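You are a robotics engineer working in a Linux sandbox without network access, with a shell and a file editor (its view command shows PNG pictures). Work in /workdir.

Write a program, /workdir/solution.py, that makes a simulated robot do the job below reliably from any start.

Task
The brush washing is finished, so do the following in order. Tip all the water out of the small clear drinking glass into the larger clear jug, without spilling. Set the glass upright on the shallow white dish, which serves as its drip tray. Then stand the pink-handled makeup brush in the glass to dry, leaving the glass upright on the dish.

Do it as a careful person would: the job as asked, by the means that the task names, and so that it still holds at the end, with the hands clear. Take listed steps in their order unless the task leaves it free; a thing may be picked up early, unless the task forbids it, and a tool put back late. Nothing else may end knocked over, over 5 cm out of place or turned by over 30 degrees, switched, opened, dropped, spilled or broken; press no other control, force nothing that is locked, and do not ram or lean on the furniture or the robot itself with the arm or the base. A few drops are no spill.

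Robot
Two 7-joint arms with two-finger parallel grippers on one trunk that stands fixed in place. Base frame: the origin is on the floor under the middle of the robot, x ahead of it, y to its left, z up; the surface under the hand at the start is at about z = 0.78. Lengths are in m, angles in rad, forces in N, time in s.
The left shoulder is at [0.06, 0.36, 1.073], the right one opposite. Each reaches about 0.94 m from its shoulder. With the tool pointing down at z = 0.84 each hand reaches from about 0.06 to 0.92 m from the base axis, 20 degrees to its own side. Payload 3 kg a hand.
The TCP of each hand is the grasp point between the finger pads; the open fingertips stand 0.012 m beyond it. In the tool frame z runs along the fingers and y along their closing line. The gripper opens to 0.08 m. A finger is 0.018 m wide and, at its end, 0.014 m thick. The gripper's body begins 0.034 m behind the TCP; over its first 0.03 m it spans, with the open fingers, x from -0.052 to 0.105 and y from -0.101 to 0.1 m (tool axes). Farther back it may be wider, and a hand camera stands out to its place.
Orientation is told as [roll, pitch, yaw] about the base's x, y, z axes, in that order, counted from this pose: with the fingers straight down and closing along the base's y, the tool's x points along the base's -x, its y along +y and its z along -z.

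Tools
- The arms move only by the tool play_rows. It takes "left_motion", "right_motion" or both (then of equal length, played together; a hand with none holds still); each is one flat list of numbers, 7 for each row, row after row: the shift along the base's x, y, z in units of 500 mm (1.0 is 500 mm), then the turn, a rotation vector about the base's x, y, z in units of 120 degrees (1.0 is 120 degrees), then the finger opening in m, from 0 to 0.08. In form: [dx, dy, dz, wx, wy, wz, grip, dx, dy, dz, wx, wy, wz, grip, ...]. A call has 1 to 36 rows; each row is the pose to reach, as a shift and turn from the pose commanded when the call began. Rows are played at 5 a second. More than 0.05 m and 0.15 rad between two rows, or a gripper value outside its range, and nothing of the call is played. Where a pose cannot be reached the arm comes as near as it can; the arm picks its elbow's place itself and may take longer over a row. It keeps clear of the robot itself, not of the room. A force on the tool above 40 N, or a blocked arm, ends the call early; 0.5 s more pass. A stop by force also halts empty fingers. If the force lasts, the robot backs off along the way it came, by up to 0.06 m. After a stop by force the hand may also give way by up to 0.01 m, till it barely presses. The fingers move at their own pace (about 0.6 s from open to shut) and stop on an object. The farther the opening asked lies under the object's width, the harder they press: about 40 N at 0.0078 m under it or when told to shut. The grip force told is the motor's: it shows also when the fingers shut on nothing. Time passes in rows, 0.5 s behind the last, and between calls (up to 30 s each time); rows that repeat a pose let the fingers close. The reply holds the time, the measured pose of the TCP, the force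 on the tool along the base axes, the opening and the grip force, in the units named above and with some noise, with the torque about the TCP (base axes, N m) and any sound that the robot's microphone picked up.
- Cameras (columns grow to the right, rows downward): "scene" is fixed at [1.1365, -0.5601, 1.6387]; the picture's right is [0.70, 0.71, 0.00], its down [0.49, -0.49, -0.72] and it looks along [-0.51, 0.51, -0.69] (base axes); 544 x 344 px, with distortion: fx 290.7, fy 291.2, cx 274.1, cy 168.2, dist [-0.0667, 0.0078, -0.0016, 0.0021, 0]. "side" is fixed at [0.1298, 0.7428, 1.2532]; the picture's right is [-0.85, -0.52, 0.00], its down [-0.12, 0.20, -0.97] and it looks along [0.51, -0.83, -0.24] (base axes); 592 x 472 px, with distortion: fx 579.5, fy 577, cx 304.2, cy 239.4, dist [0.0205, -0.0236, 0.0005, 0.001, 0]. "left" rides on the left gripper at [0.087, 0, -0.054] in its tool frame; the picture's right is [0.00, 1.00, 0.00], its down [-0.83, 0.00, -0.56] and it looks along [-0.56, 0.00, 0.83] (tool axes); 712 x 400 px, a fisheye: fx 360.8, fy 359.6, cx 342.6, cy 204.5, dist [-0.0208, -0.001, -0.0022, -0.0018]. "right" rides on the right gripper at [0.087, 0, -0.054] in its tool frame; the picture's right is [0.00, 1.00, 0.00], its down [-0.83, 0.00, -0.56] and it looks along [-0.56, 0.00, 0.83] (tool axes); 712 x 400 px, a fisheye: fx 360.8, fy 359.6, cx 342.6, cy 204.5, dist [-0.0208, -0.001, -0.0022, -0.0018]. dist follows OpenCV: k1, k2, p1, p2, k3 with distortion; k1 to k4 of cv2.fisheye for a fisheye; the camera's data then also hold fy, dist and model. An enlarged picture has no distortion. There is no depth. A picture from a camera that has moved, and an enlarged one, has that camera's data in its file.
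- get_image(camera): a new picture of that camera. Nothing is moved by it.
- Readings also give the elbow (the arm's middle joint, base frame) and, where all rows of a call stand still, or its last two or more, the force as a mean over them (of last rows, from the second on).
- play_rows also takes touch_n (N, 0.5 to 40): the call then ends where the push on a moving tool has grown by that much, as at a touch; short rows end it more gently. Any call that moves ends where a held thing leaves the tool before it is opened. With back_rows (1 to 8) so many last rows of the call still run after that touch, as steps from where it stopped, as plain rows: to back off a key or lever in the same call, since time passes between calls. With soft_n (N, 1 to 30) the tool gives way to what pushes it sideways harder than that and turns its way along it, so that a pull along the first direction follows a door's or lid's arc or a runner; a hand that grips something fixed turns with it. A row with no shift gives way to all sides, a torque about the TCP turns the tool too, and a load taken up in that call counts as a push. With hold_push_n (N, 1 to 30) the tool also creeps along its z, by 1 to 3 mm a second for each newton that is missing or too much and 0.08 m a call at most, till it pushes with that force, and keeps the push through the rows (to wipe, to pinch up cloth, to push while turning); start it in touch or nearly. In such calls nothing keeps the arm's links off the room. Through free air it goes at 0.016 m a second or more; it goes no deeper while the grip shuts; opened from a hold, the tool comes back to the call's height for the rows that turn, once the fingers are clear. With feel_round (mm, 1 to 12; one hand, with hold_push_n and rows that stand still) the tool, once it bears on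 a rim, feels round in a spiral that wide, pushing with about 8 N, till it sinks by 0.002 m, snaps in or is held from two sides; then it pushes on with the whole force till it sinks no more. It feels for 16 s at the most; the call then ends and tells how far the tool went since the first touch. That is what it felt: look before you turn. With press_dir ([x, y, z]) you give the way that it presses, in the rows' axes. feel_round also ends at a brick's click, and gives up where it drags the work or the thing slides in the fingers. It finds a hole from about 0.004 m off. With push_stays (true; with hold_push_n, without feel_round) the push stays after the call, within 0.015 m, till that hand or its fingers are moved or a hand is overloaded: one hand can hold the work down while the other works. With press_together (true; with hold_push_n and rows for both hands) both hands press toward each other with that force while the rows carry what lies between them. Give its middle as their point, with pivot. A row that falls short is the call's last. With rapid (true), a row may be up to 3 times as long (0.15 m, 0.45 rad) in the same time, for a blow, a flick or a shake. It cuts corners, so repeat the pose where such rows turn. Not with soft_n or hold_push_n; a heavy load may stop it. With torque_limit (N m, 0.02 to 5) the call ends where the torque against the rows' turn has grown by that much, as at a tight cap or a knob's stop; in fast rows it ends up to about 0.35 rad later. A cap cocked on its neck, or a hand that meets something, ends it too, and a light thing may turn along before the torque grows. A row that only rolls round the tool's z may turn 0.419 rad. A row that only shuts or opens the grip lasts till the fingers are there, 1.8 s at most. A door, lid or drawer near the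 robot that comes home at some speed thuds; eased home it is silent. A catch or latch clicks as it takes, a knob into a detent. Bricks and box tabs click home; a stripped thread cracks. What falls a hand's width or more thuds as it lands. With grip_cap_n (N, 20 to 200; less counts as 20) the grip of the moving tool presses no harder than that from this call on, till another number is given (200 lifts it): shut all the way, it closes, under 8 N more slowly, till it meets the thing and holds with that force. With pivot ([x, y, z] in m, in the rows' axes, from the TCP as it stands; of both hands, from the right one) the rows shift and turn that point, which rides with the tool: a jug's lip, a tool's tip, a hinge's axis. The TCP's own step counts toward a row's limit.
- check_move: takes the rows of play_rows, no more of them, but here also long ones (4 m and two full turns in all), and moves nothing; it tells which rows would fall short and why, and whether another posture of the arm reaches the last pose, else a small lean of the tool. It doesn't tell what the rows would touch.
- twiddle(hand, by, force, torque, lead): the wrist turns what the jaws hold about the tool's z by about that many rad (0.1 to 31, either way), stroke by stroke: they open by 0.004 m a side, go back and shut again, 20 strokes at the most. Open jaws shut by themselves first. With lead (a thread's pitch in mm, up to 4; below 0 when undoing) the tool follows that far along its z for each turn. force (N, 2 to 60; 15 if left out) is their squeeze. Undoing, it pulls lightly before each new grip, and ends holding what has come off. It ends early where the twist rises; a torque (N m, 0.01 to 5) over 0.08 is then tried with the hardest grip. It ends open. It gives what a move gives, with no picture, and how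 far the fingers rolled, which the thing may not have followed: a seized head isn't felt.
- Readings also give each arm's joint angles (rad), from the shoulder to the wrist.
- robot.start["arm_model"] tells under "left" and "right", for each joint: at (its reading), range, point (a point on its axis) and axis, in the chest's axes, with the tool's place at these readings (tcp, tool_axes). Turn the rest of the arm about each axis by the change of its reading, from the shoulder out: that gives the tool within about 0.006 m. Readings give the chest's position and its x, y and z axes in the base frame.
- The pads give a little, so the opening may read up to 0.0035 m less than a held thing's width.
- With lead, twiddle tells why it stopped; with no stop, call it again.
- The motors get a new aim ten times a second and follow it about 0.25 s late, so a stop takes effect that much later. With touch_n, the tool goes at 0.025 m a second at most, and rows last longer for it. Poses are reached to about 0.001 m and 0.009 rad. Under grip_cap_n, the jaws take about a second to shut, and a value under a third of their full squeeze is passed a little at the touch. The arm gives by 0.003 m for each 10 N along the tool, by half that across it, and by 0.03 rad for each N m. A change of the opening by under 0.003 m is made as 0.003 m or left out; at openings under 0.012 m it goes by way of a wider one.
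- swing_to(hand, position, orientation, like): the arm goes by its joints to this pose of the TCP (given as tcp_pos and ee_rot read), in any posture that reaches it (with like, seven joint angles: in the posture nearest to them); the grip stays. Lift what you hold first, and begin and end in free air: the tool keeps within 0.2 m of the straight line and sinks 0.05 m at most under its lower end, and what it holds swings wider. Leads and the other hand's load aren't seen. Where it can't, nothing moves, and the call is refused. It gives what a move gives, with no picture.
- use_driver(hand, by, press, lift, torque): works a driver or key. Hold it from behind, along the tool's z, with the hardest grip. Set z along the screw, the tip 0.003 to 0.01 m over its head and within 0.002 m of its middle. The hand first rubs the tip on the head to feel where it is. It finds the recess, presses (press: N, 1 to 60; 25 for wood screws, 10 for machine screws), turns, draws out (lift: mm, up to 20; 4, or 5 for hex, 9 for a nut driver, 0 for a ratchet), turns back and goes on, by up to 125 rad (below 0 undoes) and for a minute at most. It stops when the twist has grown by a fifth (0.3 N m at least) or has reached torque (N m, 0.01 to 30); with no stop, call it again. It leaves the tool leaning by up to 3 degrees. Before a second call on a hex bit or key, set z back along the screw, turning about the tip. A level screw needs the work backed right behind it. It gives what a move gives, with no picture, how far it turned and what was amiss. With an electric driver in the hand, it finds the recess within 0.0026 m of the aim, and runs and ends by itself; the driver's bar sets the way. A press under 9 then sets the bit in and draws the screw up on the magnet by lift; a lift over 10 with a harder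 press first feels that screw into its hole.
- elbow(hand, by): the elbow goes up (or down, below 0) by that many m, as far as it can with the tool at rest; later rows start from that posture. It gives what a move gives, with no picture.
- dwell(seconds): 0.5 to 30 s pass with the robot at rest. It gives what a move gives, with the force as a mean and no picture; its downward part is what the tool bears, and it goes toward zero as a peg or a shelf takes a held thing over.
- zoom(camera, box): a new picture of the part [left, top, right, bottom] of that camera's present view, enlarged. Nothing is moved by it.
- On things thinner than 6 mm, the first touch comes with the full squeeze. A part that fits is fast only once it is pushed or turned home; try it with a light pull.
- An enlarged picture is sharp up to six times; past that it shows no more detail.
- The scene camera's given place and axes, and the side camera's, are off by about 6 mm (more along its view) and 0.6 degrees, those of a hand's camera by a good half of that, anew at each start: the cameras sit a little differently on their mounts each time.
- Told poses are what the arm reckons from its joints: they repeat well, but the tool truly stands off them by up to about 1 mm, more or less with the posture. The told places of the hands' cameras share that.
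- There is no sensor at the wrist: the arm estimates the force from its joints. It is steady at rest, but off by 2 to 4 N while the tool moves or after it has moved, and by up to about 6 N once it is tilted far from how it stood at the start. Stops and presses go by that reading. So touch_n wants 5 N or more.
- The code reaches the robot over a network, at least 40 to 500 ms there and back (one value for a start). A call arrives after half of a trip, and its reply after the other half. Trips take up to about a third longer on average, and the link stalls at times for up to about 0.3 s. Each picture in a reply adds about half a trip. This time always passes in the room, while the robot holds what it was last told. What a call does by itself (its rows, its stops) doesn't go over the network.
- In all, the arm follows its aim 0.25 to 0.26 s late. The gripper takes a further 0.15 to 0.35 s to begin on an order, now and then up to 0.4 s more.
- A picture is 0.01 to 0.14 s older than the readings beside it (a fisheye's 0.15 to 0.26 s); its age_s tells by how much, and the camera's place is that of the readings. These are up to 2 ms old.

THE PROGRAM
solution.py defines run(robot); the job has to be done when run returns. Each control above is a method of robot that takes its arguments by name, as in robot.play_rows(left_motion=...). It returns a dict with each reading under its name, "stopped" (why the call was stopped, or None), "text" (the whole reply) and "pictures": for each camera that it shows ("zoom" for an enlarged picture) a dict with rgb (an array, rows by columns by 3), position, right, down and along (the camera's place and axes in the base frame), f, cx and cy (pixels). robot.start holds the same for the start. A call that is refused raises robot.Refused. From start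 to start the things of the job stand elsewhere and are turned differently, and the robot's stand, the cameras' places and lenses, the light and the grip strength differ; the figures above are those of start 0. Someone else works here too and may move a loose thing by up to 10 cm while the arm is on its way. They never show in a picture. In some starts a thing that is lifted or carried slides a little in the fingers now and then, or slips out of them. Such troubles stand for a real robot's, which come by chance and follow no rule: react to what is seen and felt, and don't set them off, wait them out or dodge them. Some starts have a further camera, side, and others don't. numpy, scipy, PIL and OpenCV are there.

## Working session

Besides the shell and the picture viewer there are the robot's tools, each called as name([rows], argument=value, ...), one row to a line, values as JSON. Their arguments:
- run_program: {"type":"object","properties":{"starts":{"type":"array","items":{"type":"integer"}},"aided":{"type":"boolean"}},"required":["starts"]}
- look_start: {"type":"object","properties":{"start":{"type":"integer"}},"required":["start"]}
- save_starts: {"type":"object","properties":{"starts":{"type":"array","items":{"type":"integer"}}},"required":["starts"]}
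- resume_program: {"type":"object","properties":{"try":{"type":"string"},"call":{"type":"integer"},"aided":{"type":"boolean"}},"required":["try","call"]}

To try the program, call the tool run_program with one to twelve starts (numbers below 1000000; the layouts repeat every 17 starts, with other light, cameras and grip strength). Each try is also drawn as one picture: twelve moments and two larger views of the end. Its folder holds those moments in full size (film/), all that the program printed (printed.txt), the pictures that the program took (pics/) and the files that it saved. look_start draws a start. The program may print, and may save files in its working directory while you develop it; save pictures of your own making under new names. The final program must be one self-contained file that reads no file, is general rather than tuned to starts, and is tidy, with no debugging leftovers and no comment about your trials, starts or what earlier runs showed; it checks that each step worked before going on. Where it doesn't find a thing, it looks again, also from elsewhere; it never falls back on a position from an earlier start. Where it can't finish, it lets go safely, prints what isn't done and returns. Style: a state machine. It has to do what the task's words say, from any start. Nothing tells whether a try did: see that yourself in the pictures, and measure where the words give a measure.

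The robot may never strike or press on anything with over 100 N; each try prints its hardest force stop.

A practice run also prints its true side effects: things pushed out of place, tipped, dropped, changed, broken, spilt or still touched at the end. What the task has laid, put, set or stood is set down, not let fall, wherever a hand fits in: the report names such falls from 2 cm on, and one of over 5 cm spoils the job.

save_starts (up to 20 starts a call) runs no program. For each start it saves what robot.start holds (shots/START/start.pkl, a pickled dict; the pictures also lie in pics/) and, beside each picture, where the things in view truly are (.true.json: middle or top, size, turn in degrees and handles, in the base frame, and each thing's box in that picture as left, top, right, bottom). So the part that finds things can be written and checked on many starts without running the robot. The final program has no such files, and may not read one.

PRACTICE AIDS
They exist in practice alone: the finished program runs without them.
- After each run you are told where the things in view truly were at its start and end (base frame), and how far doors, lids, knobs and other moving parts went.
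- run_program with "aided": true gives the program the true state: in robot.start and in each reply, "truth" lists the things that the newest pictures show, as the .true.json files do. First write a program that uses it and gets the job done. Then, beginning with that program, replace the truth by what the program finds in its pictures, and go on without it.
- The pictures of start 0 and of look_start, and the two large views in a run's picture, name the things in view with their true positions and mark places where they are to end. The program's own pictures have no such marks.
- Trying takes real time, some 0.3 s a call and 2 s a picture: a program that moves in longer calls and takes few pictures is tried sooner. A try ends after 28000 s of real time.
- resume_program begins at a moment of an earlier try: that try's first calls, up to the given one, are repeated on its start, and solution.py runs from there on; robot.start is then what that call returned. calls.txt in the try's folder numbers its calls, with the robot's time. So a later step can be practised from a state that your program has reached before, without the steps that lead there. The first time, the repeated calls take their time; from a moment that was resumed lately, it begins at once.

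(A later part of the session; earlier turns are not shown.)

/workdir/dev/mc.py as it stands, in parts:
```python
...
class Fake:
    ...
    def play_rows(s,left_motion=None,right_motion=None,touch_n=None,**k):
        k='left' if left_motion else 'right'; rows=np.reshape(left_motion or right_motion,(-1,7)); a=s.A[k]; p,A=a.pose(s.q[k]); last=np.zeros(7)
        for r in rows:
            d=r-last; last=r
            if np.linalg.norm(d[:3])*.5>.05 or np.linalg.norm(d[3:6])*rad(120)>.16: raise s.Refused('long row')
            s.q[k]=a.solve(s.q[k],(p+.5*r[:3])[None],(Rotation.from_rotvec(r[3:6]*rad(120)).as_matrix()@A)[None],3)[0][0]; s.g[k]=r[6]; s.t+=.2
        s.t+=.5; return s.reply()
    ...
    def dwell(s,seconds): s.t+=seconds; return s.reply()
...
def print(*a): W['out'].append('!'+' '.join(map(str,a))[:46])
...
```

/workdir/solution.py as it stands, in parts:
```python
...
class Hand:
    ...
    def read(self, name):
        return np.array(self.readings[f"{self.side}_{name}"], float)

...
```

View /tmp/a.png

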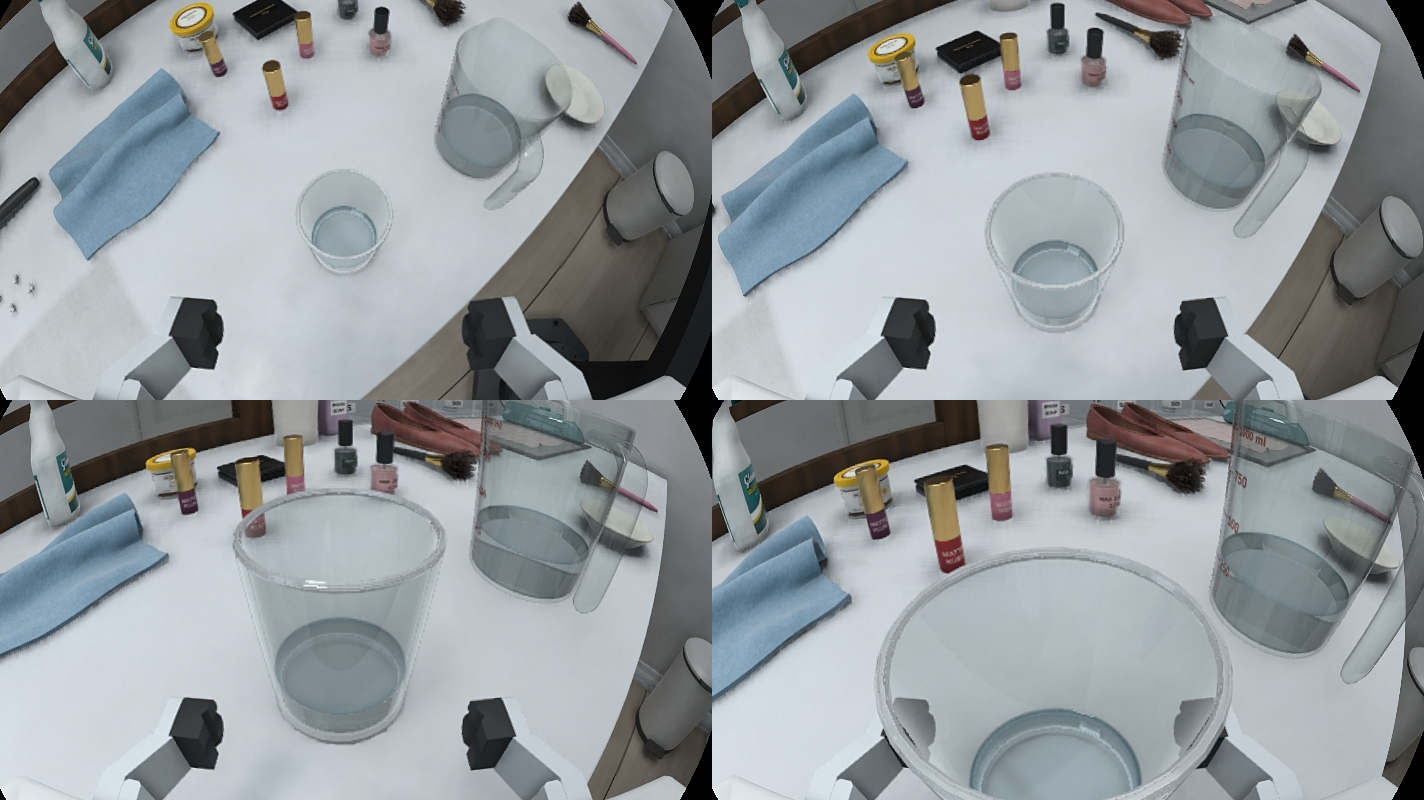

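```bash
cd /workdir; cp solution.py /tmp/final_80d6.py; cat > dev/t_lift.py <<'E'
import numpy as np
from scipy.spatial.transform import Rotation
np.set_printoptions(precision=4, suppress=True, linewidth=200)
VARIANT = dict(opening=0.0, cap=45, step=0.012, calls=16)
def run(robot):
    V = VARIANT; out = []
    def say(r, tag):
        p = np.array(r['left_tcp_pos']); Q = Rotation.from_euler('xyz', r['left_ee_rot']).as_matrix() @ np.diag([-1., 1, -1])
        t = [t for t in r.get('truth') or [] if t['name'] == 'rinse glass']
        s = f"{tag} t {r['time']} z {p[2]:.3f} w {r['left_grip_width']} f {r['left_grip_force']} F {r['left_ft_force']}"
        if t: s += f" in {Q.T @ (np.array(t[0]['centre']) - p) * 1e3} c {t[0]['centre']} tilt {t[0]['tilt']} yaw {t[0]['yaw']}"
        out.append(s + ' ' + str(r['stopped'] or '')[:60] + ' ' + str(r.get('sound', '')))
    row = lambda dz, g: [0, 0, dz / .5, 0, 0, 0, g]
    say(robot.get_image(camera='left'), 'pre')
    r = robot.play_rows(left_motion=row(0, V['opening']) * 2, grip_cap_n=V['cap']); say(r, 'shut'); out.append(r['text'])
    for k in range(V['calls']):
        n = V.get('rows', 1)
        r = robot.play_rows(left_motion=sum([row(V['step'] * (i + 1), V['opening']) for i in range(n)], [])); say(r, f'lift{k}')
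        if r['stopped']: out.append(r['text']); break
    say(robot.get_image(camera='left'), 'end')
    say(robot.dwell(seconds=1), 'dwell')
    open('dbg.txt', 'w').write('\n'.join(out) + '\n')
E
cp dev/t_lift.py solution.py
```

```text
(no output)
```

resume_program(try="029_start207", call=15, aided=true)

```text
start 207: the program crashed; ended at 33 s after 1 calls; force stops 0; side effects: none; picture: runs/031_start207/film.png
truly, at the start (base frame, m): rinse glass middle [0.651, 0.284, 0.828], turned -88.0 degrees; water jug middle [0.631, 0.095, 0.852], turned 137.0 degrees; trinket dish middle [0.592, -0.11, 0.792], turned -153.0 degrees; makeup brush middle [0.62, -0.355, 0.796], turned 16.0 degrees
truly, at the end (base frame, m): rinse glass middle [0.651, 0.284, 0.828], turned -88.0 degrees; water jug middle [0.631, 0.095, 0.852], turned 137.0 degrees; trinket dish middle [0.592, -0.11, 0.792], turned -153.0 degrees; makeup brush middle [0.62, -0.355, 0.796], turned 16.0 degrees; lipstick cap middle [0.84, 0.23, 0.83], turned 90.0 degrees; lipstick middle [0.84, 0.23, 0.814], turned 90.0 degrees; lipstick cap middle [0.89, 0.15, 0.83], turned 90.0 degrees; lipstick middle [0.89, 0.15, 0.814], turned 90.0 degrees; polish cap middle [0.83, 0.07, 0.821], turned 90.0 degrees; nail polish middle [0.83, 0.07, 0.805], turned 90.0 degrees; middle table drawer middle [0.719, 0.049, 0.671], slid to 0.0 (shut 0.0, open 0.33); lipstick cap middle [0.95, 0.26, 0.83], turned 90.0 degrees; lipstick middle [0.95, 0.26, 0.814], turned 90.0 degrees; microfiber cloth middle [0.925, 0.44, 0.791], its own corners [[0.993, 0.331, 0.783], [1.013, 0.564, 0.784], [0.833, 0.551, 0.783], [0.854, 0.313, 0.785]], 69% lying open; polish cap middle [0.92, 0.05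, 0.821], turned 110.0 degrees; nail polish middle [0.92, 0.05, 0.805], turned 110.0 degrees
truly, parts that move: middle table drawer slides from 0 (shut) to 330 (open) mm: 0 at the start, 0 to 0 on the way, 0 at the end; left table drawer slides from 0 (shut) to 330 (open) mm: 0 at the start, 0 to 0 on the way, 0 at the end
Traceback (most recent call last):
  File "solution.py", line 14, in run
    say(robot.get_image(camera='left'), 'pre')
    ~~~^^^^^^^^^^^^^^^^^^^^^^^^^^^^^^^^^^^^^^^
  File "solution.py", line 8, in say
    p = np.array(r['left_tcp_pos']); Q = Rotation.from_euler('xyz', r['left_ee_rot']).as_matrix() @ np.diag([-1., 1, -1])
                 ~^^^^^^^^^^^^^^^^
KeyError: 'left_tcp_pos'
```

```bash
cd /workdir; cat $(ls -td runs/*/ | head -1)dbg.txt
```

```text
cat: runs/031_start207/dbg.txt: No such file or directory
```

```bash
cd /workdir; python - <<'E'
s=open('dev/t_lift.py').read()
s=s.replace("    def say(r, tag):\n","    rd = dict(robot.start); robot.get_image(camera='left'); rd.update(robot.dwell(seconds=.5))\n    def say(r, tag):\n        rd.update(r); r = rd\n")
open('dev/t_lift.py','w').write(s)
E
cp dev/t_lift.py solution.py
```

```text
(no output)
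```

resume_program(try="029_start207", call=15, aided=true)

```text
start 207: the program ran to its end; ended at 55 s after 22 calls; force stops 0; side effects: rinse glass is still touched; picture: runs/032_start207/film.png
truly, at the start (base frame, m): rinse glass middle [0.651, 0.284, 0.828], turned -88.0 degrees; water jug middle [0.631, 0.095, 0.852], turned 137.0 degrees; trinket dish middle [0.592, -0.11, 0.792], turned -153.0 degrees; makeup brush middle [0.62, -0.355, 0.796], turned 16.0 degrees
truly, at the end (base frame, m): rinse glass middle [0.652, 0.284, 1.019], turned -84.0 degrees; water jug middle [0.631, 0.095, 0.852], turned 137.0 degrees; trinket dish middle [0.592, -0.11, 0.792], turned -153.0 degrees; makeup brush middle [0.62, -0.355, 0.796], turned 16.0 degrees; lipstick cap middle [0.84, 0.23, 0.83], turned 90.0 degrees; lipstick middle [0.84, 0.23, 0.814], turned 90.0 degrees; lipstick cap middle [0.89, 0.15, 0.83], turned 90.0 degrees; polish cap middle [0.83, 0.07, 0.821], turned 90.0 degrees; lipstick middle [0.89, 0.15, 0.814], turned 90.0 degrees; lipstick cap middle [0.95, 0.26, 0.83], turned 90.0 degrees; nail polish middle [0.83, 0.07, 0.805], turned 90.0 degrees; lipstick middle [0.95, 0.26, 0.814], turned 90.0 degrees; microfiber cloth middle [0.925, 0.44, 0.791], its own corners [[0.993, 0.331, 0.783], [1.013, 0.564, 0.784], [0.833, 0.551, 0.783], [0.854, 0.313, 0.785]], 69% lying open; polish cap middle [0.92, 0.05, 0.821], turned 110.0 degrees; nail polish middle [0.92, 0.05, 0.805], turned 110.0 degrees; lid middle [1.04, 0.25, 0.828], turned -90.0 degrees
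truly, parts that move: powder compact lid turns from 0 (shut) to 115 (open) degrees: -0 at the start, -0 to -0 on the way, -0 at the end
```

```bash
cd /workdir; cat $(ls -td runs/*/ | head -1)dbg.txt
```

```text
pre t 34.0 z 0.835 w 0.0799 f 0.1 F [-2.4, -0.7, -2.3] in [-6.7344  0.6081  4.8309] c [0.651, 0.284, 0.828] tilt 0 yaw -88.0  
shut t 36.6 z 0.835 w 0.0734 f 27.6 F [-2.2, -0.9, -2.2] in [-6.7303  0.7502  4.825 ] c [0.651, 0.284, 0.828] tilt 0 yaw -88.0  
time: 36.6
left_tcp_pos: [0.6482, 0.2873, 0.8351]
left_ee_rot: [-0.043, 1.49, 2.4]
left_ft_force: [-2.2, -0.9, -2.2]
left_mean force: [-2.44, -0.83, -2.04]
left_wrist_torque: [-0.45, -0.22, 0.24]
left_grip_width: 0.0734
left_grip_force: 27.6
left_joint angles: [0.424, 0.675, -0.49, 2.307, 2.477, 1.504, 0.367]
left_elbow: [0.308, 0.291, 1.2741]
right_tcp_pos: [0.5627, -0.2805, 1.0891]
right_ee_rot: [0.0, -0.035, 1.396]
right_ft_force: [0.8, -0.5, 0.5]
right_mean force: [0.8, -0.52, 0.33]
right_wrist_torque: [-0.05, 0.27, 0.05]
right_grip_width: 0.0799
right_grip_force: 0.0
right_joint angles: [0.199, -0.134, -0.051, 2.18, 0.03, 1.084, -1.26]
right_elbow: [0.099, -0.3561, 1.397]
left joints allow a turn about the tool's z of: [4.363, -1.92]
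chest position: [-0.0, 0.0002, 1.073]
chest axes: [[1.0, 0.0, 0.0], [0.0, 1.0, 0.0], [0.0, 0.0, 1.0]]
lift0 t 37.6 z 0.846 w 0.0734 f 27.9 F [-2.1, -2.2, -5.7] in [-7.3099  0.4853  5.172 ] c [0.651, 0.284, 0.838] tilt 0 yaw -88.0  
lift1 t 38.6 z 0.858 w 0.0734 f 28.1 F [-2.1, -2.1, -4.3] in [-7.0623  0.6425  4.4979] c [0.651, 0.284, 0.851] tilt 0 yaw -88.0  
lift2 t 39.6 z 0.870 w 0.0734 f 28.1 F [-1.3, -2.2, -3.5] in [-7.4111  0.6893  5.0991] c [0.651, 0.284, 0.862] tilt 0 yaw -88.0  
lift3 t 40.6 z 0.883 w 0.0734 f 27.9 F [-2.7, -2.8, -4.1] in [-6.7241  0.755   4.9595] c [0.651, 0.284, 0.876] tilt 0 yaw -88.0  
lift4 t 41.6 z 0.895 w 0.0734 f 28.2 F [-2.1, -2.8, -4.0] in [-7.3286  0.9621  4.919 ] c [0.651, 0.284, 0.887] tilt 0 yaw -88.0  
lift5 t 42.6 z 0.906 w 0.0734 f 27.8 F [-1.8, -2.6, -4.2] in [-6.9201  1.1115  5.0146] c [0.651, 0.284, 0.899] tilt 0 yaw -88.0  
lift6 t 43.6 z 0.918 w 0.0734 f 27.9 F [-2.4, -2.9, -4.7] in [-6.8366  1.0211  4.803 ] c [0.651, 0.284, 0.911] tilt 0 yaw -88.0  
lift7 t 44.6 z 0.931 w 0.0734 f 28.0 F [-0.8, -1.3, -6.1] in [-6.9991  0.2823  5.2434] c [0.651, 0.284, 0.924] tilt 0 yaw -88.0  
lift8 t 45.6 z 0.943 w 0.0728 f 26.0 F [-1.2, -0.8, -4.3] in [-6.7548  0.4659  5.7771] c [0.652, 0.284, 0.936] tilt 0 yaw -84.0  
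lift9 t 46.8 z 0.954 w 0.0728 f 25.4 F [-1.3, -1.1, -3.8] in [-6.7669  0.5998  5.624 ] c [0.652, 0.284, 0.947] tilt 0 yaw -84.0  
lift10 t 47.8 z 0.967 w 0.0728 f 25.7 F [-1.9, -0.3, -4.9] in [-7.2267  0.1781  4.9146] c [0.652, 0.284, 0.959] tilt 0 yaw -84.0  
lift11 t 48.8 z 0.979 w 0.0728 f 26.2 F [-1.5, -1.7, -6.5] in [-7.2982  0.2702  5.2681] c [0.652, 0.284, 0.971] tilt 0 yaw -84.0  
lift12 t 49.8 z 0.991 w 0.0728 f 25.2 F [-0.7, -1.0, -6.9] in [-7.2861  0.1412  5.4205] c [0.652, 0.284, 0.983] tilt 0 yaw -84.0  
lift13 t 50.8 z 1.003 w 0.0728 f 25.9 F [-1.3, -1.2, -6.3] in [-7.4687  0.2344  5.6413] c [0.652, 0.284, 0.995] tilt 0 yaw -84.0  
lift14 t 51.8 z 1.014 w 0.0728 f 25.6 F [-0.3, -1.1, -6.0] in [-7.0995  0.4106  5.24  ] c [0.652, 0.284, 1.007] tilt 0 yaw -84.0  
lift15 t 52.8 z 1.026 w 0.0728 f 26.1 F [-1.1, -1.3, -4.5] in [-6.8887  0.4293  5.3639] c [0.652, 0.284, 1.019] tilt 0 yaw -84.0  
end t 52.8 z 1.026 w 0.0728 f 26.1 F [-1.1, -1.3, -4.5] in [-6.8887  0.4293  5.3639] c [0.652, 0.284, 1.019] tilt 0 yaw -84.0  
dwell t 55.1 z 1.026 w 0.0728 f 25.8 F [-1.4, -1.5, -4.4] in [-6.7772  0.3754  5.5658] c [0.652, 0.284, 1.019] tilt 0 yaw -84.0  
```

```bash
cd /workdir; ls runs/032_start207/film; cat > dev/t_depth.py <<'E'
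import numpy as np
from scipy.spatial.transform import Rotation
np.set_printoptions(precision=1, suppress=True, linewidth=200)
def run(robot):
    out = []
    rd = dict(robot.start); robot.get_image(camera='left'); rd.update(robot.dwell(seconds=.5))
    def pose(): return np.array(rd['left_tcp_pos']), Rotation.from_euler('xyz', rd['left_ee_rot']).as_matrix() @ np.diag([-1., 1, -1])
    def say(r, tag):
        rd.update(r); p, Q = pose()
        t = [t for t in rd.get('truth') or [] if t['name'] == 'rinse glass']
        out.append(f"{tag} z {p[2]:.3f} dip {np.degrees(np.arcsin(-Q[2,2])):.1f} F {rd['left_ft_force']} in {Q.T @ (np.array(t[0]['centre']) - p) * 1e3} c {t[0]['centre']} tilt {t[0]['tilt']} {rd['stopped'] or ''}")
    def move(fwd=0, up=0, pitch=0, n=1):
        p, Q = pose(); h = Q[:, 2] * [1, 1, 0]; h /= np.linalg.norm(h); side = np.cross([0, 0, 1], h)
        rows = [np.r_[(fwd * h + [0, 0, up]) * k / n / .5, side * pitch * k / n / 120, .08] for k in range(1, n + 1)]
        say(robot.play_rows(left_motion=np.concatenate(rows).tolist()), f'{fwd} {up} {pitch}')
    for k in range(7): move(.0025)
    robot.get_image(camera='left'); robot.get_image(camera='scene')
    try: robot.zoom(camera='side', box=[0, 0, 592, 472])
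    except Exception as e: out.append(str(e))
    move(-.004); move(up=.012, n=3)
    for k in range(4): move(.0025)
    move(-.004); move(pitch=-4.5, n=3)
    for k in range(4): move(.0025)
    open('dbg.txt', 'w').write('\n'.join(out) + '\n')
E
cp dev/t_depth.py solution.py
```

```text
00_32s.png
01_32s.png
02_38s.png
03_38s.png
04_43s.png
05_43s.png
06_48s.png
07_48s.png
08_53s.png
09_53s.png
10_55s.png
11_55s.png
```

resume_program(try="029_start207", call=15, aided=true)

```text
start 207: the program ran to its end; ended at 56 s after 24 calls; force stops 0; side effects: rinse glass is still touched; picture: runs/033_start207/film.png
truly, at the start (base frame, m): rinse glass middle [0.651, 0.284, 0.828], turned -88.0 degrees; water jug middle [0.631, 0.095, 0.852], turned 137.0 degrees; trinket dish middle [0.592, -0.11, 0.792], turned -153.0 degrees; makeup brush middle [0.62, -0.355, 0.796], turned 16.0 degrees
truly, at the end (base frame, m): rinse glass middle [0.672, 0.266, 0.828], turned -94.0 degrees; water jug middle [0.631, 0.095, 0.852], turned 137.0 degrees; trinket dish middle [0.592, -0.11, 0.792], turned -153.0 degrees; makeup brush middle [0.62, -0.355, 0.796], turned 16.0 degrees; lipstick cap middle [0.84, 0.23, 0.83], turned 90.0 degrees; lipstick middle [0.84, 0.23, 0.814], turned 90.0 degrees; lipstick cap middle [0.89, 0.15, 0.83], turned 90.0 degrees; lipstick middle [0.89, 0.15, 0.814], turned 90.0 degrees; polish cap middle [0.83, 0.07, 0.821], turned 90.0 degrees; nail polish middle [0.83, 0.07, 0.805], turned 90.0 degrees; lipstick cap middle [0.95, 0.26, 0.83], turned 90.0 degrees; lipstick middle [0.95, 0.26, 0.814], turned 90.0 degrees; microfiber cloth middle [0.925, 0.44, 0.791], its own corners [[0.993, 0.331, 0.783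], [1.013, 0.564, 0.784], [0.833, 0.551, 0.783], [0.854, 0.313, 0.785]], 69% lying open; polish cap middle [0.92, 0.05, 0.821], turned 110.0 degrees; nail polish middle [0.92, 0.05, 0.805], turned 110.0 degrees; powder compact lid middle [0.998, 0.15, 0.796], turned to -0.0 degrees (shut 0.0, open 115.0)
truly, parts that move: powder compact lid turns from 0 (shut) to 115 (open) degrees: -0 at the start, -0 to -0 on the way, -0 at the end
```

```bash
cd /workdir; d=$(ls -td runs/*/ | head -1); cat ${d}dbg.txt; ls $d $d/pics
```

```text
0.0025 0 0 z 0.834 dip 4.6 F [-2.2, -0.8, -1.5] in [-5.9  0.4  4.4] c [0.653, 0.283, 0.828] tilt 0 
0.0025 0 0 z 0.835 dip 4.5 F [-3.0, -1.0, -1.1] in [-6.3  0.4  4.3] c [0.655, 0.281, 0.828] tilt 0 
0.0025 0 0 z 0.835 dip 4.6 F [-2.8, -0.1, -1.0] in [-6.3  0.3  4. ] c [0.656, 0.28, 0.828] tilt 0 
0.0025 0 0 z 0.835 dip 4.6 F [-2.7, -0.3, -0.6] in [-6.5  0.6  3.5] c [0.658, 0.278, 0.828] tilt 0 
0.0025 0 0 z 0.835 dip 4.6 F [-3.2, -1.0, -0.9] in [-6.4 -0.1  3.7] c [0.66, 0.277, 0.828] tilt 0 
0.0025 0 0 z 0.835 dip 4.6 F [-3.7, -1.3, 0.5] in [-6.3  1.   3.9] c [0.662, 0.275, 0.828] tilt 0 
0.0025 0 0 z 0.835 dip 4.5 F [-4.0, -0.3, 0.7] in [-6.7  1.   3.4] c [0.663, 0.274, 0.828] tilt 0 
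-0.004 0 0 z 0.835 dip 4.6 F [-1.7, -2.3, 0.0] in [-6.1  0.6  7. ] c [0.663, 0.274, 0.828] tilt 0 
0 0.012 0 z 0.846 dip 4.6 F [-0.8, -1.2, -1.9] in [-17.8   0.9   8.1] c [0.663, 0.274, 0.828] tilt 0 
0.0025 0 0 z 0.847 dip 4.6 F [-1.7, -0.6, -1.6] in [-18.2   0.6   5.5] c [0.663, 0.274, 0.828] tilt 0 
0.0025 0 0 z 0.847 dip 4.6 F [-2.6, 0.3, -1.3] in [-18.3   0.5   5.2] c [0.665, 0.273, 0.828] tilt 0 
0.0025 0 0 z 0.847 dip 4.6 F [-2.3, 0.1, -1.5] in [-18.4   0.5   5.4] c [0.667, 0.271, 0.828] tilt 0 
0.0025 0 0 z 0.847 dip 4.6 F [-2.9, 1.0, -1.4] in [-18.5   0.6   4.7] c [0.668, 0.27, 0.828] tilt 0 
-0.004 0 0 z 0.847 dip 4.5 F [0.0, -0.8, -2.5] in [-18.3   0.6   7.8] c [0.668, 0.27, 0.828] tilt 0 
0 0 -4.5 z 0.847 dip 0.0 F [-0.6, -0.8, -2.7] in [-19.1   0.6   6.9] c [0.668, 0.27, 0.828] tilt 0 
0.0025 0 0 z 0.847 dip -0.0 F [-0.5, -1.0, -1.9] in [-19.1   0.6   4.9] c [0.668, 0.27, 0.828] tilt 0 
0.0025 0 0 z 0.847 dip -0.0 F [-1.6, -0.7, -1.4] in [-19.    0.5   2.2] c [0.668, 0.27, 0.828] tilt 0 
0.0025 0 0 z 0.847 dip -0.0 F [-3.0, 0.2, -1.2] in [-19.1   1.2   2.2] c [0.669, 0.268, 0.828] tilt 0 
0.0025 0 0 z 0.848 dip 0.0 F [-3.4, -0.3, -1.5] in [-19.6   0.9   2.3] c [0.672, 0.266, 0.828] tilt 0 
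runs/033_start207/:
calls.txt
dbg.txt
film
film.png
pics
printed.txt
solution.py

runs/033_start207//pics:
022_left.json
022_left.png
023_left.json
023_left.png
033_left.json
033_left.png
034_scene.json
034_scene.png
035_zoom.json
035_zoom.png
```

```bash
cd /workdir; python - <<'E'
import cv2, numpy as np
a=cv2.imread('runs/033_start207/pics/035_zoom.png'); print(a.shape)
b=cv2.imread('runs/029_start207/pics/014_left.png')
c=cv2.resize(b[280:400,100:260],None,fx=5,fy=5,interpolation=cv2.INTER_CUBIC)
a=cv2.resize(a,(int(a.shape[1]*600/a.shape[0]),600))
cv2.imwrite('/tmp/a.png',np.hstack([a,c]))
E
```

```text
(476, 592, 3)
```

View /tmp/a.png

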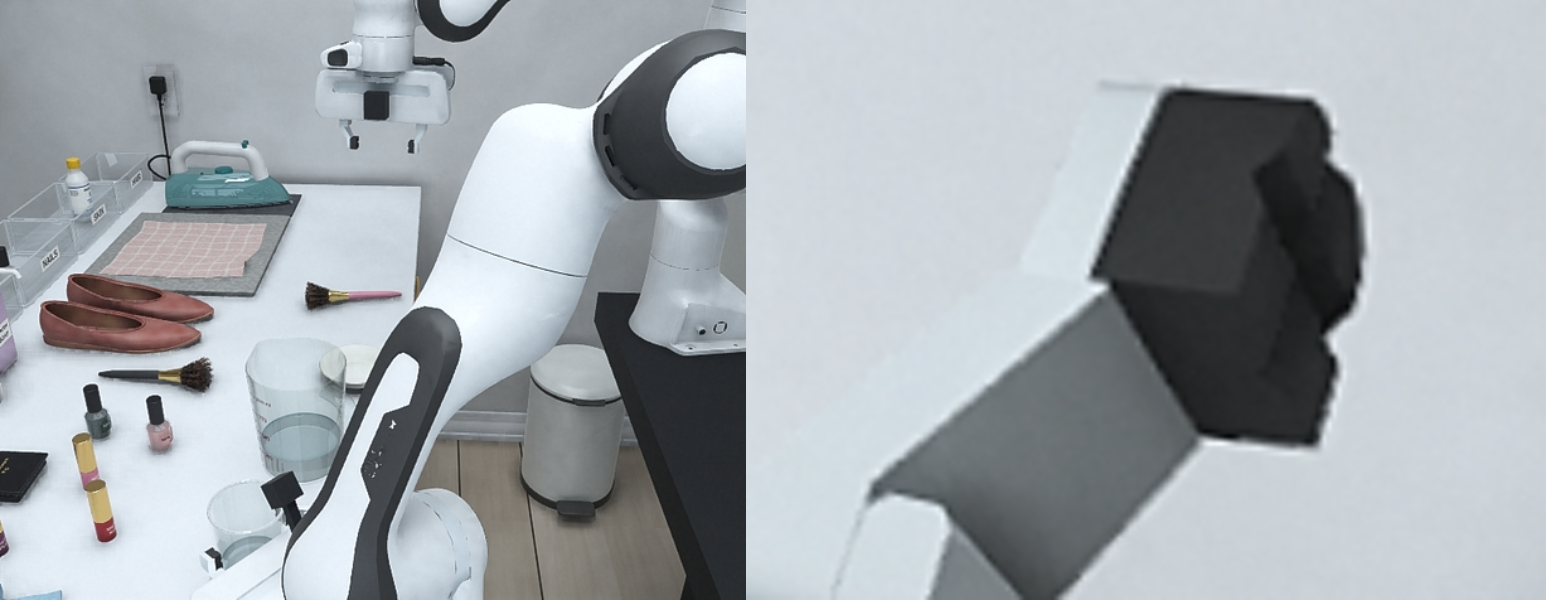

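```bash
cd /workdir; cat > dev/t_grip.py <<'E'
import numpy as np
from scipy.spatial.transform import Rotation
np.set_printoptions(precision=1, suppress=True, linewidth=200)
def run(robot):
    V = dict(deeper=0, up=0, pitch0=0, under=None, cap=45, cradle=0, rows=11, cycles=1); V.update(VARIANT)
    out = [str(V)]
    rd = dict(robot.start); side = V.get('side', 'left'); rd.update(robot.dwell(seconds=.5))
    R = lambda k: rd[f'{side}_{k}']
    def pose(): return np.array(R('tcp_pos')), Rotation.from_euler('xyz', R('ee_rot')).as_matrix() @ np.diag([-1., 1, -1])
    def say(r, tag):
        rd.update(r); p, Q = pose()
        t = [t for t in rd.get('truth') or [] if t['name'] == 'rinse glass']
        s = f"{tag} t {rd['time']} z {p[2]:.3f} dip {np.degrees(np.arcsin(-Q[2,2])):.1f} w {R('grip_width')} f {R('grip_force')}"
        if t: s += f" in {Q.T @ (np.array(t[0]['centre']) - p) * 1e3} c {t[0]['centre']} tilt {t[0]['tilt']} yaw {t[0]['yaw']}"
        out.append(s + ' ' + (rd['stopped'] or '')[:60])
    def play(steps, g, tag, **k):
        p, Q = pose(); h = Q[:, 2] * [1, 1, 0]; h /= np.linalg.norm(h); s = np.cross([0, 0, 1], h)
        rows = [np.r_[(f * h + [0, 0, u]) / .5, s * pt / 120, g] for f, u, pt in steps]
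        say(robot.play_rows(**{f'{side}_motion': np.concatenate(rows).tolist()}, **k), tag)
        return rd['stopped']
    if V['up'] or V['pitch0']: play([(0, V['up'] * k / 3, V['pitch0'] * k / 3) for k in (1, 2, 3)], .08, 'adjust')
    if V['deeper']: play([(V['deeper'] * k / 3, 0, 0) for k in (1, 2, 3)], .08, 'deeper')
    for cycle in range(V['cycles']):
        g = 0
        play([(0, 0, 0)] * 2, g, 'shut', grip_cap_n=V['cap'])
        if V['under']:
            g = R('grip_width') - V['under']; play([(0, 0, 0)] * 2, g, 'ease')
        n = V['rows']; sh = (1 - np.cos(np.pi * np.arange(1, n + 1) / n)) / 2
        if play([(0, .19 * s, -V['cradle'] * min(1, .19 * s / .06)) for s in sh], g, 'lift'): break
        say(robot.dwell(seconds=1), 'dwell')
        if cycle + 1 < V['cycles']:
            if play([(0, -.19 * s, V['cradle'] * (1 - min(1, .19 * (1 - s) / .06))) for s in sh], g, 'down'): break
            play([(0, 0, 0)] * 2, .08, 'open')
    say(robot.dwell(seconds=1), 'end')
    open('dbg.txt', 'w').write('\n'.join(out) + '\n')
E
cat > dev/g.sh <<'E'
#!/bin/bash
cd /workdir; (echo "VARIANT = dict($1)"; cat dev/t_grip.py) > solution.py
E
cat > dev/last.sh <<'E'
#!/bin/bash
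cd /workdir; for d in $(ls -td runs/*/ | head -${1:-1} | tac); do echo $d; cat ${d}dbg.txt; done
E
chmod +x dev/g.sh dev/last.sh; dev/g.sh "cycles=3"
```

```text
(no output)
```

resume_program(try="029_start207", call=15, aided=true)

```text
start 207: the program ran to its end; ended at 65 s after 15 calls; force stops 0; side effects: rinse glass is still touched; picture: runs/034_start207/film.png
truly, at the start (base frame, m): rinse glass middle [0.651, 0.284, 0.828], turned -88.0 degrees; water jug middle [0.631, 0.095, 0.852], turned 137.0 degrees; trinket dish middle [0.592, -0.11, 0.792], turned -153.0 degrees; makeup brush middle [0.62, -0.355, 0.796], turned 16.0 degrees
truly, at the end (base frame, m): rinse glass middle [0.651, 0.284, 1.018], turned -88.0 degrees; water jug middle [0.631, 0.095, 0.852], turned 137.0 degrees; trinket dish middle [0.592, -0.11, 0.792], turned -153.0 degrees; makeup brush middle [0.62, -0.355, 0.796], turned 16.0 degrees; lipstick cap middle [0.84, 0.23, 0.83], turned 90.0 degrees; lipstick middle [0.84, 0.23, 0.814], turned 90.0 degrees; lipstick cap middle [0.89, 0.15, 0.83], turned 90.0 degrees; polish cap middle [0.83, 0.07, 0.821], turned 90.0 degrees; lipstick middle [0.89, 0.15, 0.814], turned 90.0 degrees; lipstick cap middle [0.95, 0.26, 0.83], turned 90.0 degrees; nail polish middle [0.83, 0.07, 0.805], turned 90.0 degrees; lipstick middle [0.95, 0.26, 0.814], turned 90.0 degrees; microfiber cloth middle [0.925, 0.44, 0.791], its own corners [[0.993, 0.331, 0.783], [1.013, 0.564, 0.784], [0.833, 0.551, 0.783], [0.854, 0.313, 0.785]], 69% lying open; polish cap middle [0.92, 0.05, 0.821], turned 110.0 degrees; nail polish middle [0.92, 0.05, 0.805], turned 110.0 degrees; lid middle [1.04, 0.25, 0.828], turned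 -90.0 degrees
truly, parts that move: powder compact lid turns from 0 (shut) to 115 (open) degrees: -0 at the start, -0 to -0 on the way, -0 at the end
```

resume_program(try="030_start216", call=15, aided=true)

```text
start 216: the program ran to its end; ended at 38 s after 4 calls; force stops 0; side effects: rinse glass broken; spilled 60 ml or g; rinse glass was dropped, not set down; something was spilt; picture: runs/035_start216/film.png
truly, at the start (base frame, m): rinse glass middle [0.662, 0.286, 0.828], turned 25.0 degrees; water jug middle [0.696, 0.09, 0.852], turned -179.0 degrees; trinket dish middle [0.74, -0.12, 0.792], turned -168.0 degrees; makeup brush middle [0.744, -0.325, 0.796], turned 82.0 degrees
truly, at the end (base frame, m): rinse glass middle [-8.067, 33.35, -59.953], turned 26.0 degrees; water jug middle [0.696, 0.09, 0.852], turned -179.0 degrees; trinket dish middle [0.74, -0.12, 0.792], turned -168.0 degrees; makeup brush middle [0.744, -0.325, 0.796], turned 82.0 degrees; lipstick cap middle [0.94, 0.23, 0.83], turned 90.0 degrees; lipstick middle [0.94, 0.23, 0.814], turned 90.0 degrees; polish cap middle [0.93, 0.07, 0.821], turned 90.0 degrees; lipstick cap middle [0.99, 0.15, 0.83], turned 90.0 degrees; nail polish middle [0.93, 0.07, 0.805], turned 90.0 degrees; lipstick middle [0.99, 0.15, 0.814], turned 90.0 degrees; lipstick cap middle [1.05, 0.26, 0.83], turned 90.0 degrees; makeup brush middle [0.99, -0.08, 0.796], turned 176.0 degrees
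truly, parts that move: middle table drawer slides from 0 (shut) to 330 (open) mm: 0 at the start, 0 to 0 on the way, 0 at the end; left table drawer slides from 0 (shut) to 330 (open) mm: 0 at the start, 0 to 0 on the way, 0 at the end
```

resume_program(try="030_start220", call=25, aided=true)

```text
start 220: the program ran to its end; ended at 60 s after 4 calls; force stops 0; side effects: none; picture: runs/036_start220/film.png
truly, at the start (base frame, m): rinse glass middle [0.735, 0.447, 0.828], turned 145.0 degrees; water jug middle [0.725, 0.046, 0.852], turned 66.0 degrees; trinket dish middle [0.646, -0.181, 0.792], turned 103.0 degrees; makeup brush middle [0.676, -0.448, 0.796], turned 75.0 degrees
truly, at the end (base frame, m): rinse glass middle [0.734, 0.45, 0.828], turned 141.0 degrees; water jug middle [0.725, 0.046, 0.852], turned 66.0 degrees; trinket dish middle [0.646, -0.181, 0.792], turned 103.0 degrees; makeup brush middle [0.676, -0.448, 0.796], turned 75.0 degrees; microfiber cloth middle [0.975, 0.44, 0.791], its own corners [[1.043, 0.331, 0.783], [1.063, 0.564, 0.784], [0.883, 0.551, 0.783], [0.904, 0.313, 0.785]], 69% lying open; lipstick cap middle [0.89, 0.23, 0.83], turned 90.0 degrees; lipstick middle [0.89, 0.23, 0.814], turned 90.0 degrees; lipstick cap middle [1.0, 0.26, 0.83], turned 90.0 degrees; lipstick middle [1.0, 0.26, 0.814], turned 90.0 degrees; left table drawer middle [0.769, 0.678, 0.671], slid to 0.0 (shut 0.0, open 0.33); lipstick cap middle [0.94, 0.15, 0.83], turned 90.0 degrees; lipstick middle [0.94, 0.15, 0.814], turned 90.0 degrees; polish cap middle [0.88, 0.07, 0.821], turned 90.0 degrees; lid middle [1.09, 0.25, 0.828], turned -90.0 degrees; glass cleaner trigger middle [1.153, 0.42, 1.005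], turned to -0.0 degrees (shut 0.0, open 20.0); nail polish middle [0.88, 0.07, 0.805], turned 90.0 degrees
truly, parts that move: left table drawer slides from 0 (shut) to 330 (open) mm: 0 at the start, 0 to 0 on the way, 0 at the end; glass cleaner trigger turns from 0 (shut) to 20 (open) degrees: -0 at the start, -0 to -0 on the way, -0 at the end
```

```bash
/workdir/dev/last.sh 3
```

```text
runs/034_start207/
{'deeper': 0, 'up': 0, 'pitch0': 0, 'under': None, 'cap': 45, 'cradle': 0, 'rows': 11, 'cycles': 3}
shut t 35.7 z 0.835 dip 4.6 w 0.0734 f 28.1 in [-6.7  0.8  4.8] c [0.651, 0.284, 0.828] tilt 0 yaw -88.0 
lift t 38.7 z 1.025 dip 4.6 w 0.0734 f 28.2 in [-7.4  0.1  5.4] c [0.652, 0.284, 1.017] tilt 0 yaw -88.0 
dwell t 40.5 z 1.025 dip 4.6 w 0.0734 f 27.9 in [-7.2 -0.   5.3] c [0.652, 0.284, 1.017] tilt 0 yaw -88.0 
down t 43.5 z 0.835 dip 4.5 w 0.0734 f 27.8 in [-6.6  0.9  5.3] c [0.652, 0.284, 0.828] tilt 0 yaw -88.0 
open t 45.0 z 0.835 dip 4.5 w 0.0799 f 0.0 in [-6.8  0.2  4.7] c [0.651, 0.284, 0.828] tilt 0 yaw -88.0 
shut t 46.9 z 0.835 dip 4.5 w 0.0734 f 27.6 in [-6.9  0.3  4.7] c [0.651, 0.284, 0.828] tilt 0 yaw -88.0 
lift t 49.9 z 1.025 dip 4.5 w 0.0734 f 28.1 in [-7.4  0.4  4.5] c [0.651, 0.284, 1.017] tilt 0 yaw -88.0 
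dwell t 51.7 z 1.025 dip 4.5 w 0.0734 f 27.9 in [-7.3  0.5  4.5] c [0.651, 0.284, 1.017] tilt 0 yaw -88.0 
down t 54.7 z 0.835 dip 4.4 w 0.0734 f 28.1 in [-6.9  0.8  4.2] c [0.651, 0.284, 0.828] tilt 0 yaw -88.0 
open t 56.1 z 0.835 dip 4.4 w 0.0799 f 0.1 in [-6.9  0.9  4.3] c [0.651, 0.284, 0.828] tilt 0 yaw -88.0 
shut t 58.0 z 0.834 dip 4.5 w 0.0734 f 27.7 in [-5.7  1.2  4.3] c [0.651, 0.284, 0.828] tilt 0 yaw -88.0 
lift t 61.0 z 1.024 dip 4.5 w 0.0734 f 27.8 in [-6.1  0.1  4.6] c [0.651, 0.284, 1.018] tilt 0 yaw -88.0 
dwell t 62.8 z 1.024 dip 4.5 w 0.0734 f 27.5 in [-5.9  0.3  4.6] c [0.651, 0.284, 1.018] tilt 0 yaw -88.0 
end t 64.6 z 1.024 dip 4.5 w 0.0734 f 28.3 in [-5.9  0.3  4.6] c [0.651, 0.284, 1.018] tilt 0 yaw -88.0 
runs/035_start216/
{'deeper': 0, 'up': 0, 'pitch0': 0, 'under': None, 'cap': 45, 'cradle': 0, 'rows': 11, 'cycles': 3}
shut t 33.4 z 0.836 dip 4.4 w 0.0726 f 21.9 in [-7.  -1.9  6.5] c [0.662, 0.286, 0.828] tilt 0 yaw 25.0 
lift t 36.5 z 1.025 dip 4.5 w 0.0274 f 0.2 in [-617.9   11.4 -135.5] c [0.508, 0.398, 0.42] tilt 66 yaw 44.0 stopped in row 11 (left hand): the held thing left the tool;
end t 38.2 z 1.025 dip 4.5 w 0.0 f 16.0 in [-62982.4 -19702.9 -23076.2] c [-8.067, 33.35, -59.953] tilt 7 yaw 26.0 
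runs/036_start220/
{'deeper': 0, 'up': 0, 'pitch0': 0, 'under': None, 'cap': 45, 'cradle': 0, 'rows': 11, 'cycles': 3}
shut t 56.6 z 0.835 dip 4.6 w 0.0716 f 37.1 in [-6.4  0.1  5.4] c [0.734, 0.446, 0.828] tilt 0 yaw 146.0 
lift t 58.5 z 0.940 dip 4.5 w 0.0011 f 0.1 in [-111.2   -2.7    9.9] c [0.734, 0.45, 0.828] tilt 0 yaw 141.0 stopped in row 6 (left hand): the held thing left the tool; 
end t 60.3 z 0.940 dip 4.4 w 0.0 f 26.5 in [-111.5   -2.7    9.9] c [0.734, 0.45, 0.828] tilt 0 yaw 141.0 
```

```bash
/workdir/dev/g.sh "cap=200, deeper=.003, cradle=14"
```

```text
(no output)
```

resume_program(try="030_start216", call=15, aided=true)

```text
start 216: the program ran to its end; ended at 38 s after 5 calls; force stops 0; side effects: none; picture: runs/037_start216/film.png
truly, at the start (base frame, m): rinse glass middle [0.662, 0.286, 0.828], turned 25.0 degrees; water jug middle [0.696, 0.09, 0.852], turned -179.0 degrees; trinket dish middle [0.74, -0.12, 0.792], turned -168.0 degrees; makeup brush middle [0.744, -0.325, 0.796], turned 82.0 degrees
truly, at the end (base frame, m): rinse glass middle [0.661, 0.285, 0.828], turned 34.0 degrees; water jug middle [0.696, 0.09, 0.852], turned -179.0 degrees; trinket dish middle [0.74, -0.12, 0.792], turned -168.0 degrees; makeup brush middle [0.744, -0.325, 0.796], turned 82.0 degrees; lipstick cap middle [0.94, 0.23, 0.83], turned 90.0 degrees; lipstick middle [0.94, 0.23, 0.814], turned 90.0 degrees; polish cap middle [0.93, 0.07, 0.821], turned 90.0 degrees; lipstick cap middle [0.99, 0.15, 0.83], turned 90.0 degrees; nail polish middle [0.93, 0.07, 0.805], turned 90.0 degrees; lipstick middle [0.99, 0.15, 0.814], turned 90.0 degrees; middle table drawer middle [0.819, 0.049, 0.671], slid to 0.0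 (shut 0.0, open 0.33); lipstick cap middle [1.05, 0.26, 0.83], turned 90.0 degrees; lipstick middle [1.05, 0.26, 0.814], turned 90.0 degrees; microfiber cloth middle [1.025, 0.44, 0.791], its own corners [[1.093, 0.332, 0.783], [1.113, 0.564, 0.784], [0.933, 0.552, 0.783], [0.954, 0.314, 0.785]], 69% lying open; makeup brush middle [0.99, -0.08, 0.796], turned 176.0 degrees; polish cap middle [1.02, 0.05, 0.821], turned 110.0 degrees
truly, parts that move: middle table drawer slides from 0 (shut) to 330 (open) mm: 0 at the start, 0 to 0 on the way, 0 at the end
```

resume_program(try="030_start220", call=25, aided=true)

```text
start 220: the program ran to its end; ended at 64 s after 6 calls; force stops 0; side effects: rinse glass is still touched; picture: runs/038_start220/film.png
truly, at the start (base frame, m): rinse glass middle [0.735, 0.447, 0.828], turned 145.0 degrees; water jug middle [0.725, 0.046, 0.852], turned 66.0 degrees; trinket dish middle [0.646, -0.181, 0.792], turned 103.0 degrees; makeup brush middle [0.676, -0.448, 0.796], turned 75.0 degrees
truly, at the end (base frame, m): rinse glass middle [0.741, 0.44, 0.968], turned 140.0 degrees; water jug middle [0.725, 0.046, 0.852], turned 66.0 degrees; trinket dish middle [0.646, -0.181, 0.792], turned 103.0 degrees; makeup brush middle [0.676, -0.448, 0.796], turned 75.0 degrees; lipstick cap middle [0.89, 0.23, 0.83], turned 90.0 degrees; microfiber cloth middle [0.975, 0.44, 0.791], its own corners [[1.043, 0.331, 0.783], [1.063, 0.564, 0.784], [0.883, 0.551, 0.783], [0.904, 0.313, 0.785]], 69% lying open; lipstick middle [0.89, 0.23, 0.814], turned 90.0 degrees; lipstick cap middle [1.0, 0.26, 0.83], turned 90.0 degrees; lipstick middle [1.0, 0.26, 0.814], turned 90.0 degrees; lipstick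 cap middle [0.94, 0.15, 0.83], turned 90.0 degrees; glass cleaner trigger middle [1.153, 0.42, 1.005], turned to -0.0 degrees (shut 0.0, open 20.0); lipstick middle [0.94, 0.15, 0.814], turned 90.0 degrees; left table drawer middle [0.769, 0.678, 0.671], slid to 0.0 (shut 0.0, open 0.33); polish cap middle [0.88, 0.07, 0.821], turned 90.0 degrees
truly, parts that move: left table drawer slides from 0 (shut) to 330 (open) mm: 0 at the start, 0 to 0 on the way, 0 at the end; glass cleaner trigger turns from 0 (shut) to 20 (open) degrees: -0 at the start, -0 to -0 on the way, -0 at the end
```

```bash
/workdir/dev/last.sh 2
```

```text
runs/037_start216/
{'deeper': 0.003, 'up': 0, 'pitch0': 0, 'under': None, 'cap': 200, 'cradle': 14, 'rows': 11, 'cycles': 1}
deeper t 32.7 z 0.835 dip 4.4 w 0.0799 f 0.0 in [-7.1 -2.3  4.2] c [0.662, 0.286, 0.828] tilt 0 yaw 25.0 
shut t 34.7 z 0.836 dip 4.4 w 0.0729 f 22.0 in [-7.1 -1.4  4.9] c [0.662, 0.285, 0.828] tilt 0 yaw 25.0 
lift t 36.7 z 0.960 dip -9.6 w 0.001 f 0.0 in [-131.    -0.6  -18.9] c [0.661, 0.285, 0.828] tilt 0 yaw 34.0 stopped in row 7 (left hand): the held thing left the tool; 
end t 38.4 z 0.960 dip -9.7 w 0.0 f 17.6 in [-131.    -0.3  -18.9] c [0.661, 0.285, 0.828] tilt 0 yaw 34.0 
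runs/038_start220/
{'deeper': 0.003, 'up': 0, 'pitch0': 0, 'under': None, 'cap': 200, 'cradle': 14, 'rows': 11, 'cycles': 1}
deeper t 56.0 z 0.835 dip 4.5 w 0.0799 f 0.0 in [-6.5 -1.6  4.7] c [0.737, 0.446, 0.828] tilt 0 yaw 146.0 
shut t 58.0 z 0.835 dip 4.6 w 0.072 f 36.6 in [-6.5  0.4  5.1] c [0.736, 0.444, 0.828] tilt 0 yaw 146.0 
lift t 60.9 z 1.024 dip -9.6 w 0.0738 f 37.5 in [-57.2   0.8   0.9] c [0.741, 0.44, 0.968] tilt 3 yaw 140.0 
dwell t 62.6 z 1.024 dip -9.7 w 0.0738 f 37.1 in [-57.2   0.8   0.9] c [0.741, 0.44, 0.968] tilt 3 yaw 140.0 
end t 64.3 z 1.024 dip -9.7 w 0.0738 f 37.6 in [-57.1   0.8   0.9] c [0.741, 0.44, 0.968] tilt 3 yaw 140.0 
```

```bash
/workdir/dev/g.sh "cap=200, up=-.011, pitch0=9, deeper=0"; cd /workdir; sed -i 's/f {R(.grip_force.)}"/f {R("grip_force")} F {R("ft_force")}"/; s/f {R("grip_force")} F {R("ft_force")}"/f {R('"'"'grip_force'"'"')} F {R('"'"'ft_force'"'"')}"/' dev/t_grip.py; dev/g.sh "cap=200, up=-.011, pitch0=9, deeper=0"; grep -n 'grip_force' solution.py
```

```text
14:        s = f"{tag} t {rd['time']} z {p[2]:.3f} dip {np.degrees(np.arcsin(-Q[2,2])):.1f} w {R('grip_width')} f {R('grip_force')} F {R('ft_force')}"
```

resume_program(try="030_start216", call=15, aided=true)

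```text
start 216: the program ran to its end; ended at 41 s after 6 calls; force stops 0; side effects: rinse glass is still touched; picture: runs/039_start216/film.png
truly, at the start (base frame, m): rinse glass middle [0.662, 0.286, 0.828], turned 25.0 degrees; water jug middle [0.696, 0.09, 0.852], turned -179.0 degrees; trinket dish middle [0.74, -0.12, 0.792], turned -168.0 degrees; makeup brush middle [0.744, -0.325, 0.796], turned 82.0 degrees
truly, at the end (base frame, m): rinse glass middle [0.663, 0.285, 0.963], turned 32.0 degrees; water jug middle [0.696, 0.09, 0.852], turned -179.0 degrees; trinket dish middle [0.74, -0.12, 0.792], turned -168.0 degrees; makeup brush middle [0.744, -0.325, 0.796], turned 82.0 degrees; lipstick cap middle [0.94, 0.23, 0.83], turned 90.0 degrees; lipstick middle [0.94, 0.23, 0.814], turned 90.0 degrees; polish cap middle [0.93, 0.07, 0.821], turned 90.0 degrees; lipstick cap middle [0.99, 0.15, 0.83], turned 90.0 degrees; nail polish middle [0.93, 0.07, 0.805], turned 90.0 degrees; lipstick middle [0.99, 0.15, 0.814], turned 90.0 degrees; lipstick cap middle [1.05, 0.26, 0.83], turned 90.0 degrees; makeup brush middle [0.99, -0.08, 0.796], turned 176.0 degrees; lipstick middle [1.05, 0.26, 0.814], turned 90.0 degrees; middle table drawer middle [0.819, 0.049, 0.671], slid to 0.0 (shut 0.0, open 0.33)
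truly, parts that move: middle table drawer slides from 0 (shut) to 330 (open) mm: 0 at the start, 0 to 0 on the way, 0 at the end
```

resume_program(try="030_start220", call=25, aided=true)

```text
start 220: the program ran to its end; ended at 64 s after 6 calls; force stops 0; side effects: rinse glass is still touched; picture: runs/040_start220/film.png
truly, at the start (base frame, m): rinse glass middle [0.735, 0.447, 0.828], turned 145.0 degrees; water jug middle [0.725, 0.046, 0.852], turned 66.0 degrees; trinket dish middle [0.646, -0.181, 0.792], turned 103.0 degrees; makeup brush middle [0.676, -0.448, 0.796], turned 75.0 degrees
truly, at the end (base frame, m): rinse glass middle [0.738, 0.444, 1.018], turned 141.0 degrees; water jug middle [0.725, 0.046, 0.852], turned 66.0 degrees; trinket dish middle [0.646, -0.181, 0.792], turned 103.0 degrees; makeup brush middle [0.676, -0.448, 0.796], turned 75.0 degrees; lipstick cap middle [0.89, 0.23, 0.83], turned 90.0 degrees; microfiber cloth middle [0.975, 0.44, 0.791], its own corners [[1.043, 0.331, 0.783], [1.063, 0.564, 0.784], [0.883, 0.551, 0.783], [0.904, 0.313, 0.785]], 69% lying open; lipstick middle [0.89, 0.23, 0.814], turned 90.0 degrees; lipstick cap middle [1.0, 0.26, 0.83], turned 90.0 degrees; lipstick middle [1.0, 0.26, 0.814], turned 90.0 degrees; lipstick cap middle [0.94, 0.15, 0.83], turned 90.0 degrees; left table drawer middle [0.769, 0.678, 0.671], slid to 0.0 (shut 0.0, open 0.33); lipstick middle [0.94, 0.15, 0.814], turned 90.0 degrees; glass cleaner trigger middle [1.153, 0.42, 1.005], turned to -0.0 degrees (shut 0.0, open 20.0); polish cap middle [0.88, 0.07, 0.821], turned 90.0 degrees; lid middle [1.09, 0.25, 0.828], turned -90.0 degrees
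truly, parts that move: left table drawer slides from 0 (shut) to 330 (open) mm: 0 at the start, 0 to 0 on the way, 0 at the end; glass cleaner trigger turns from 0 (shut) to 20 (open) degrees: -0 at the start, -0 to -0 on the way, -0 at the end
```

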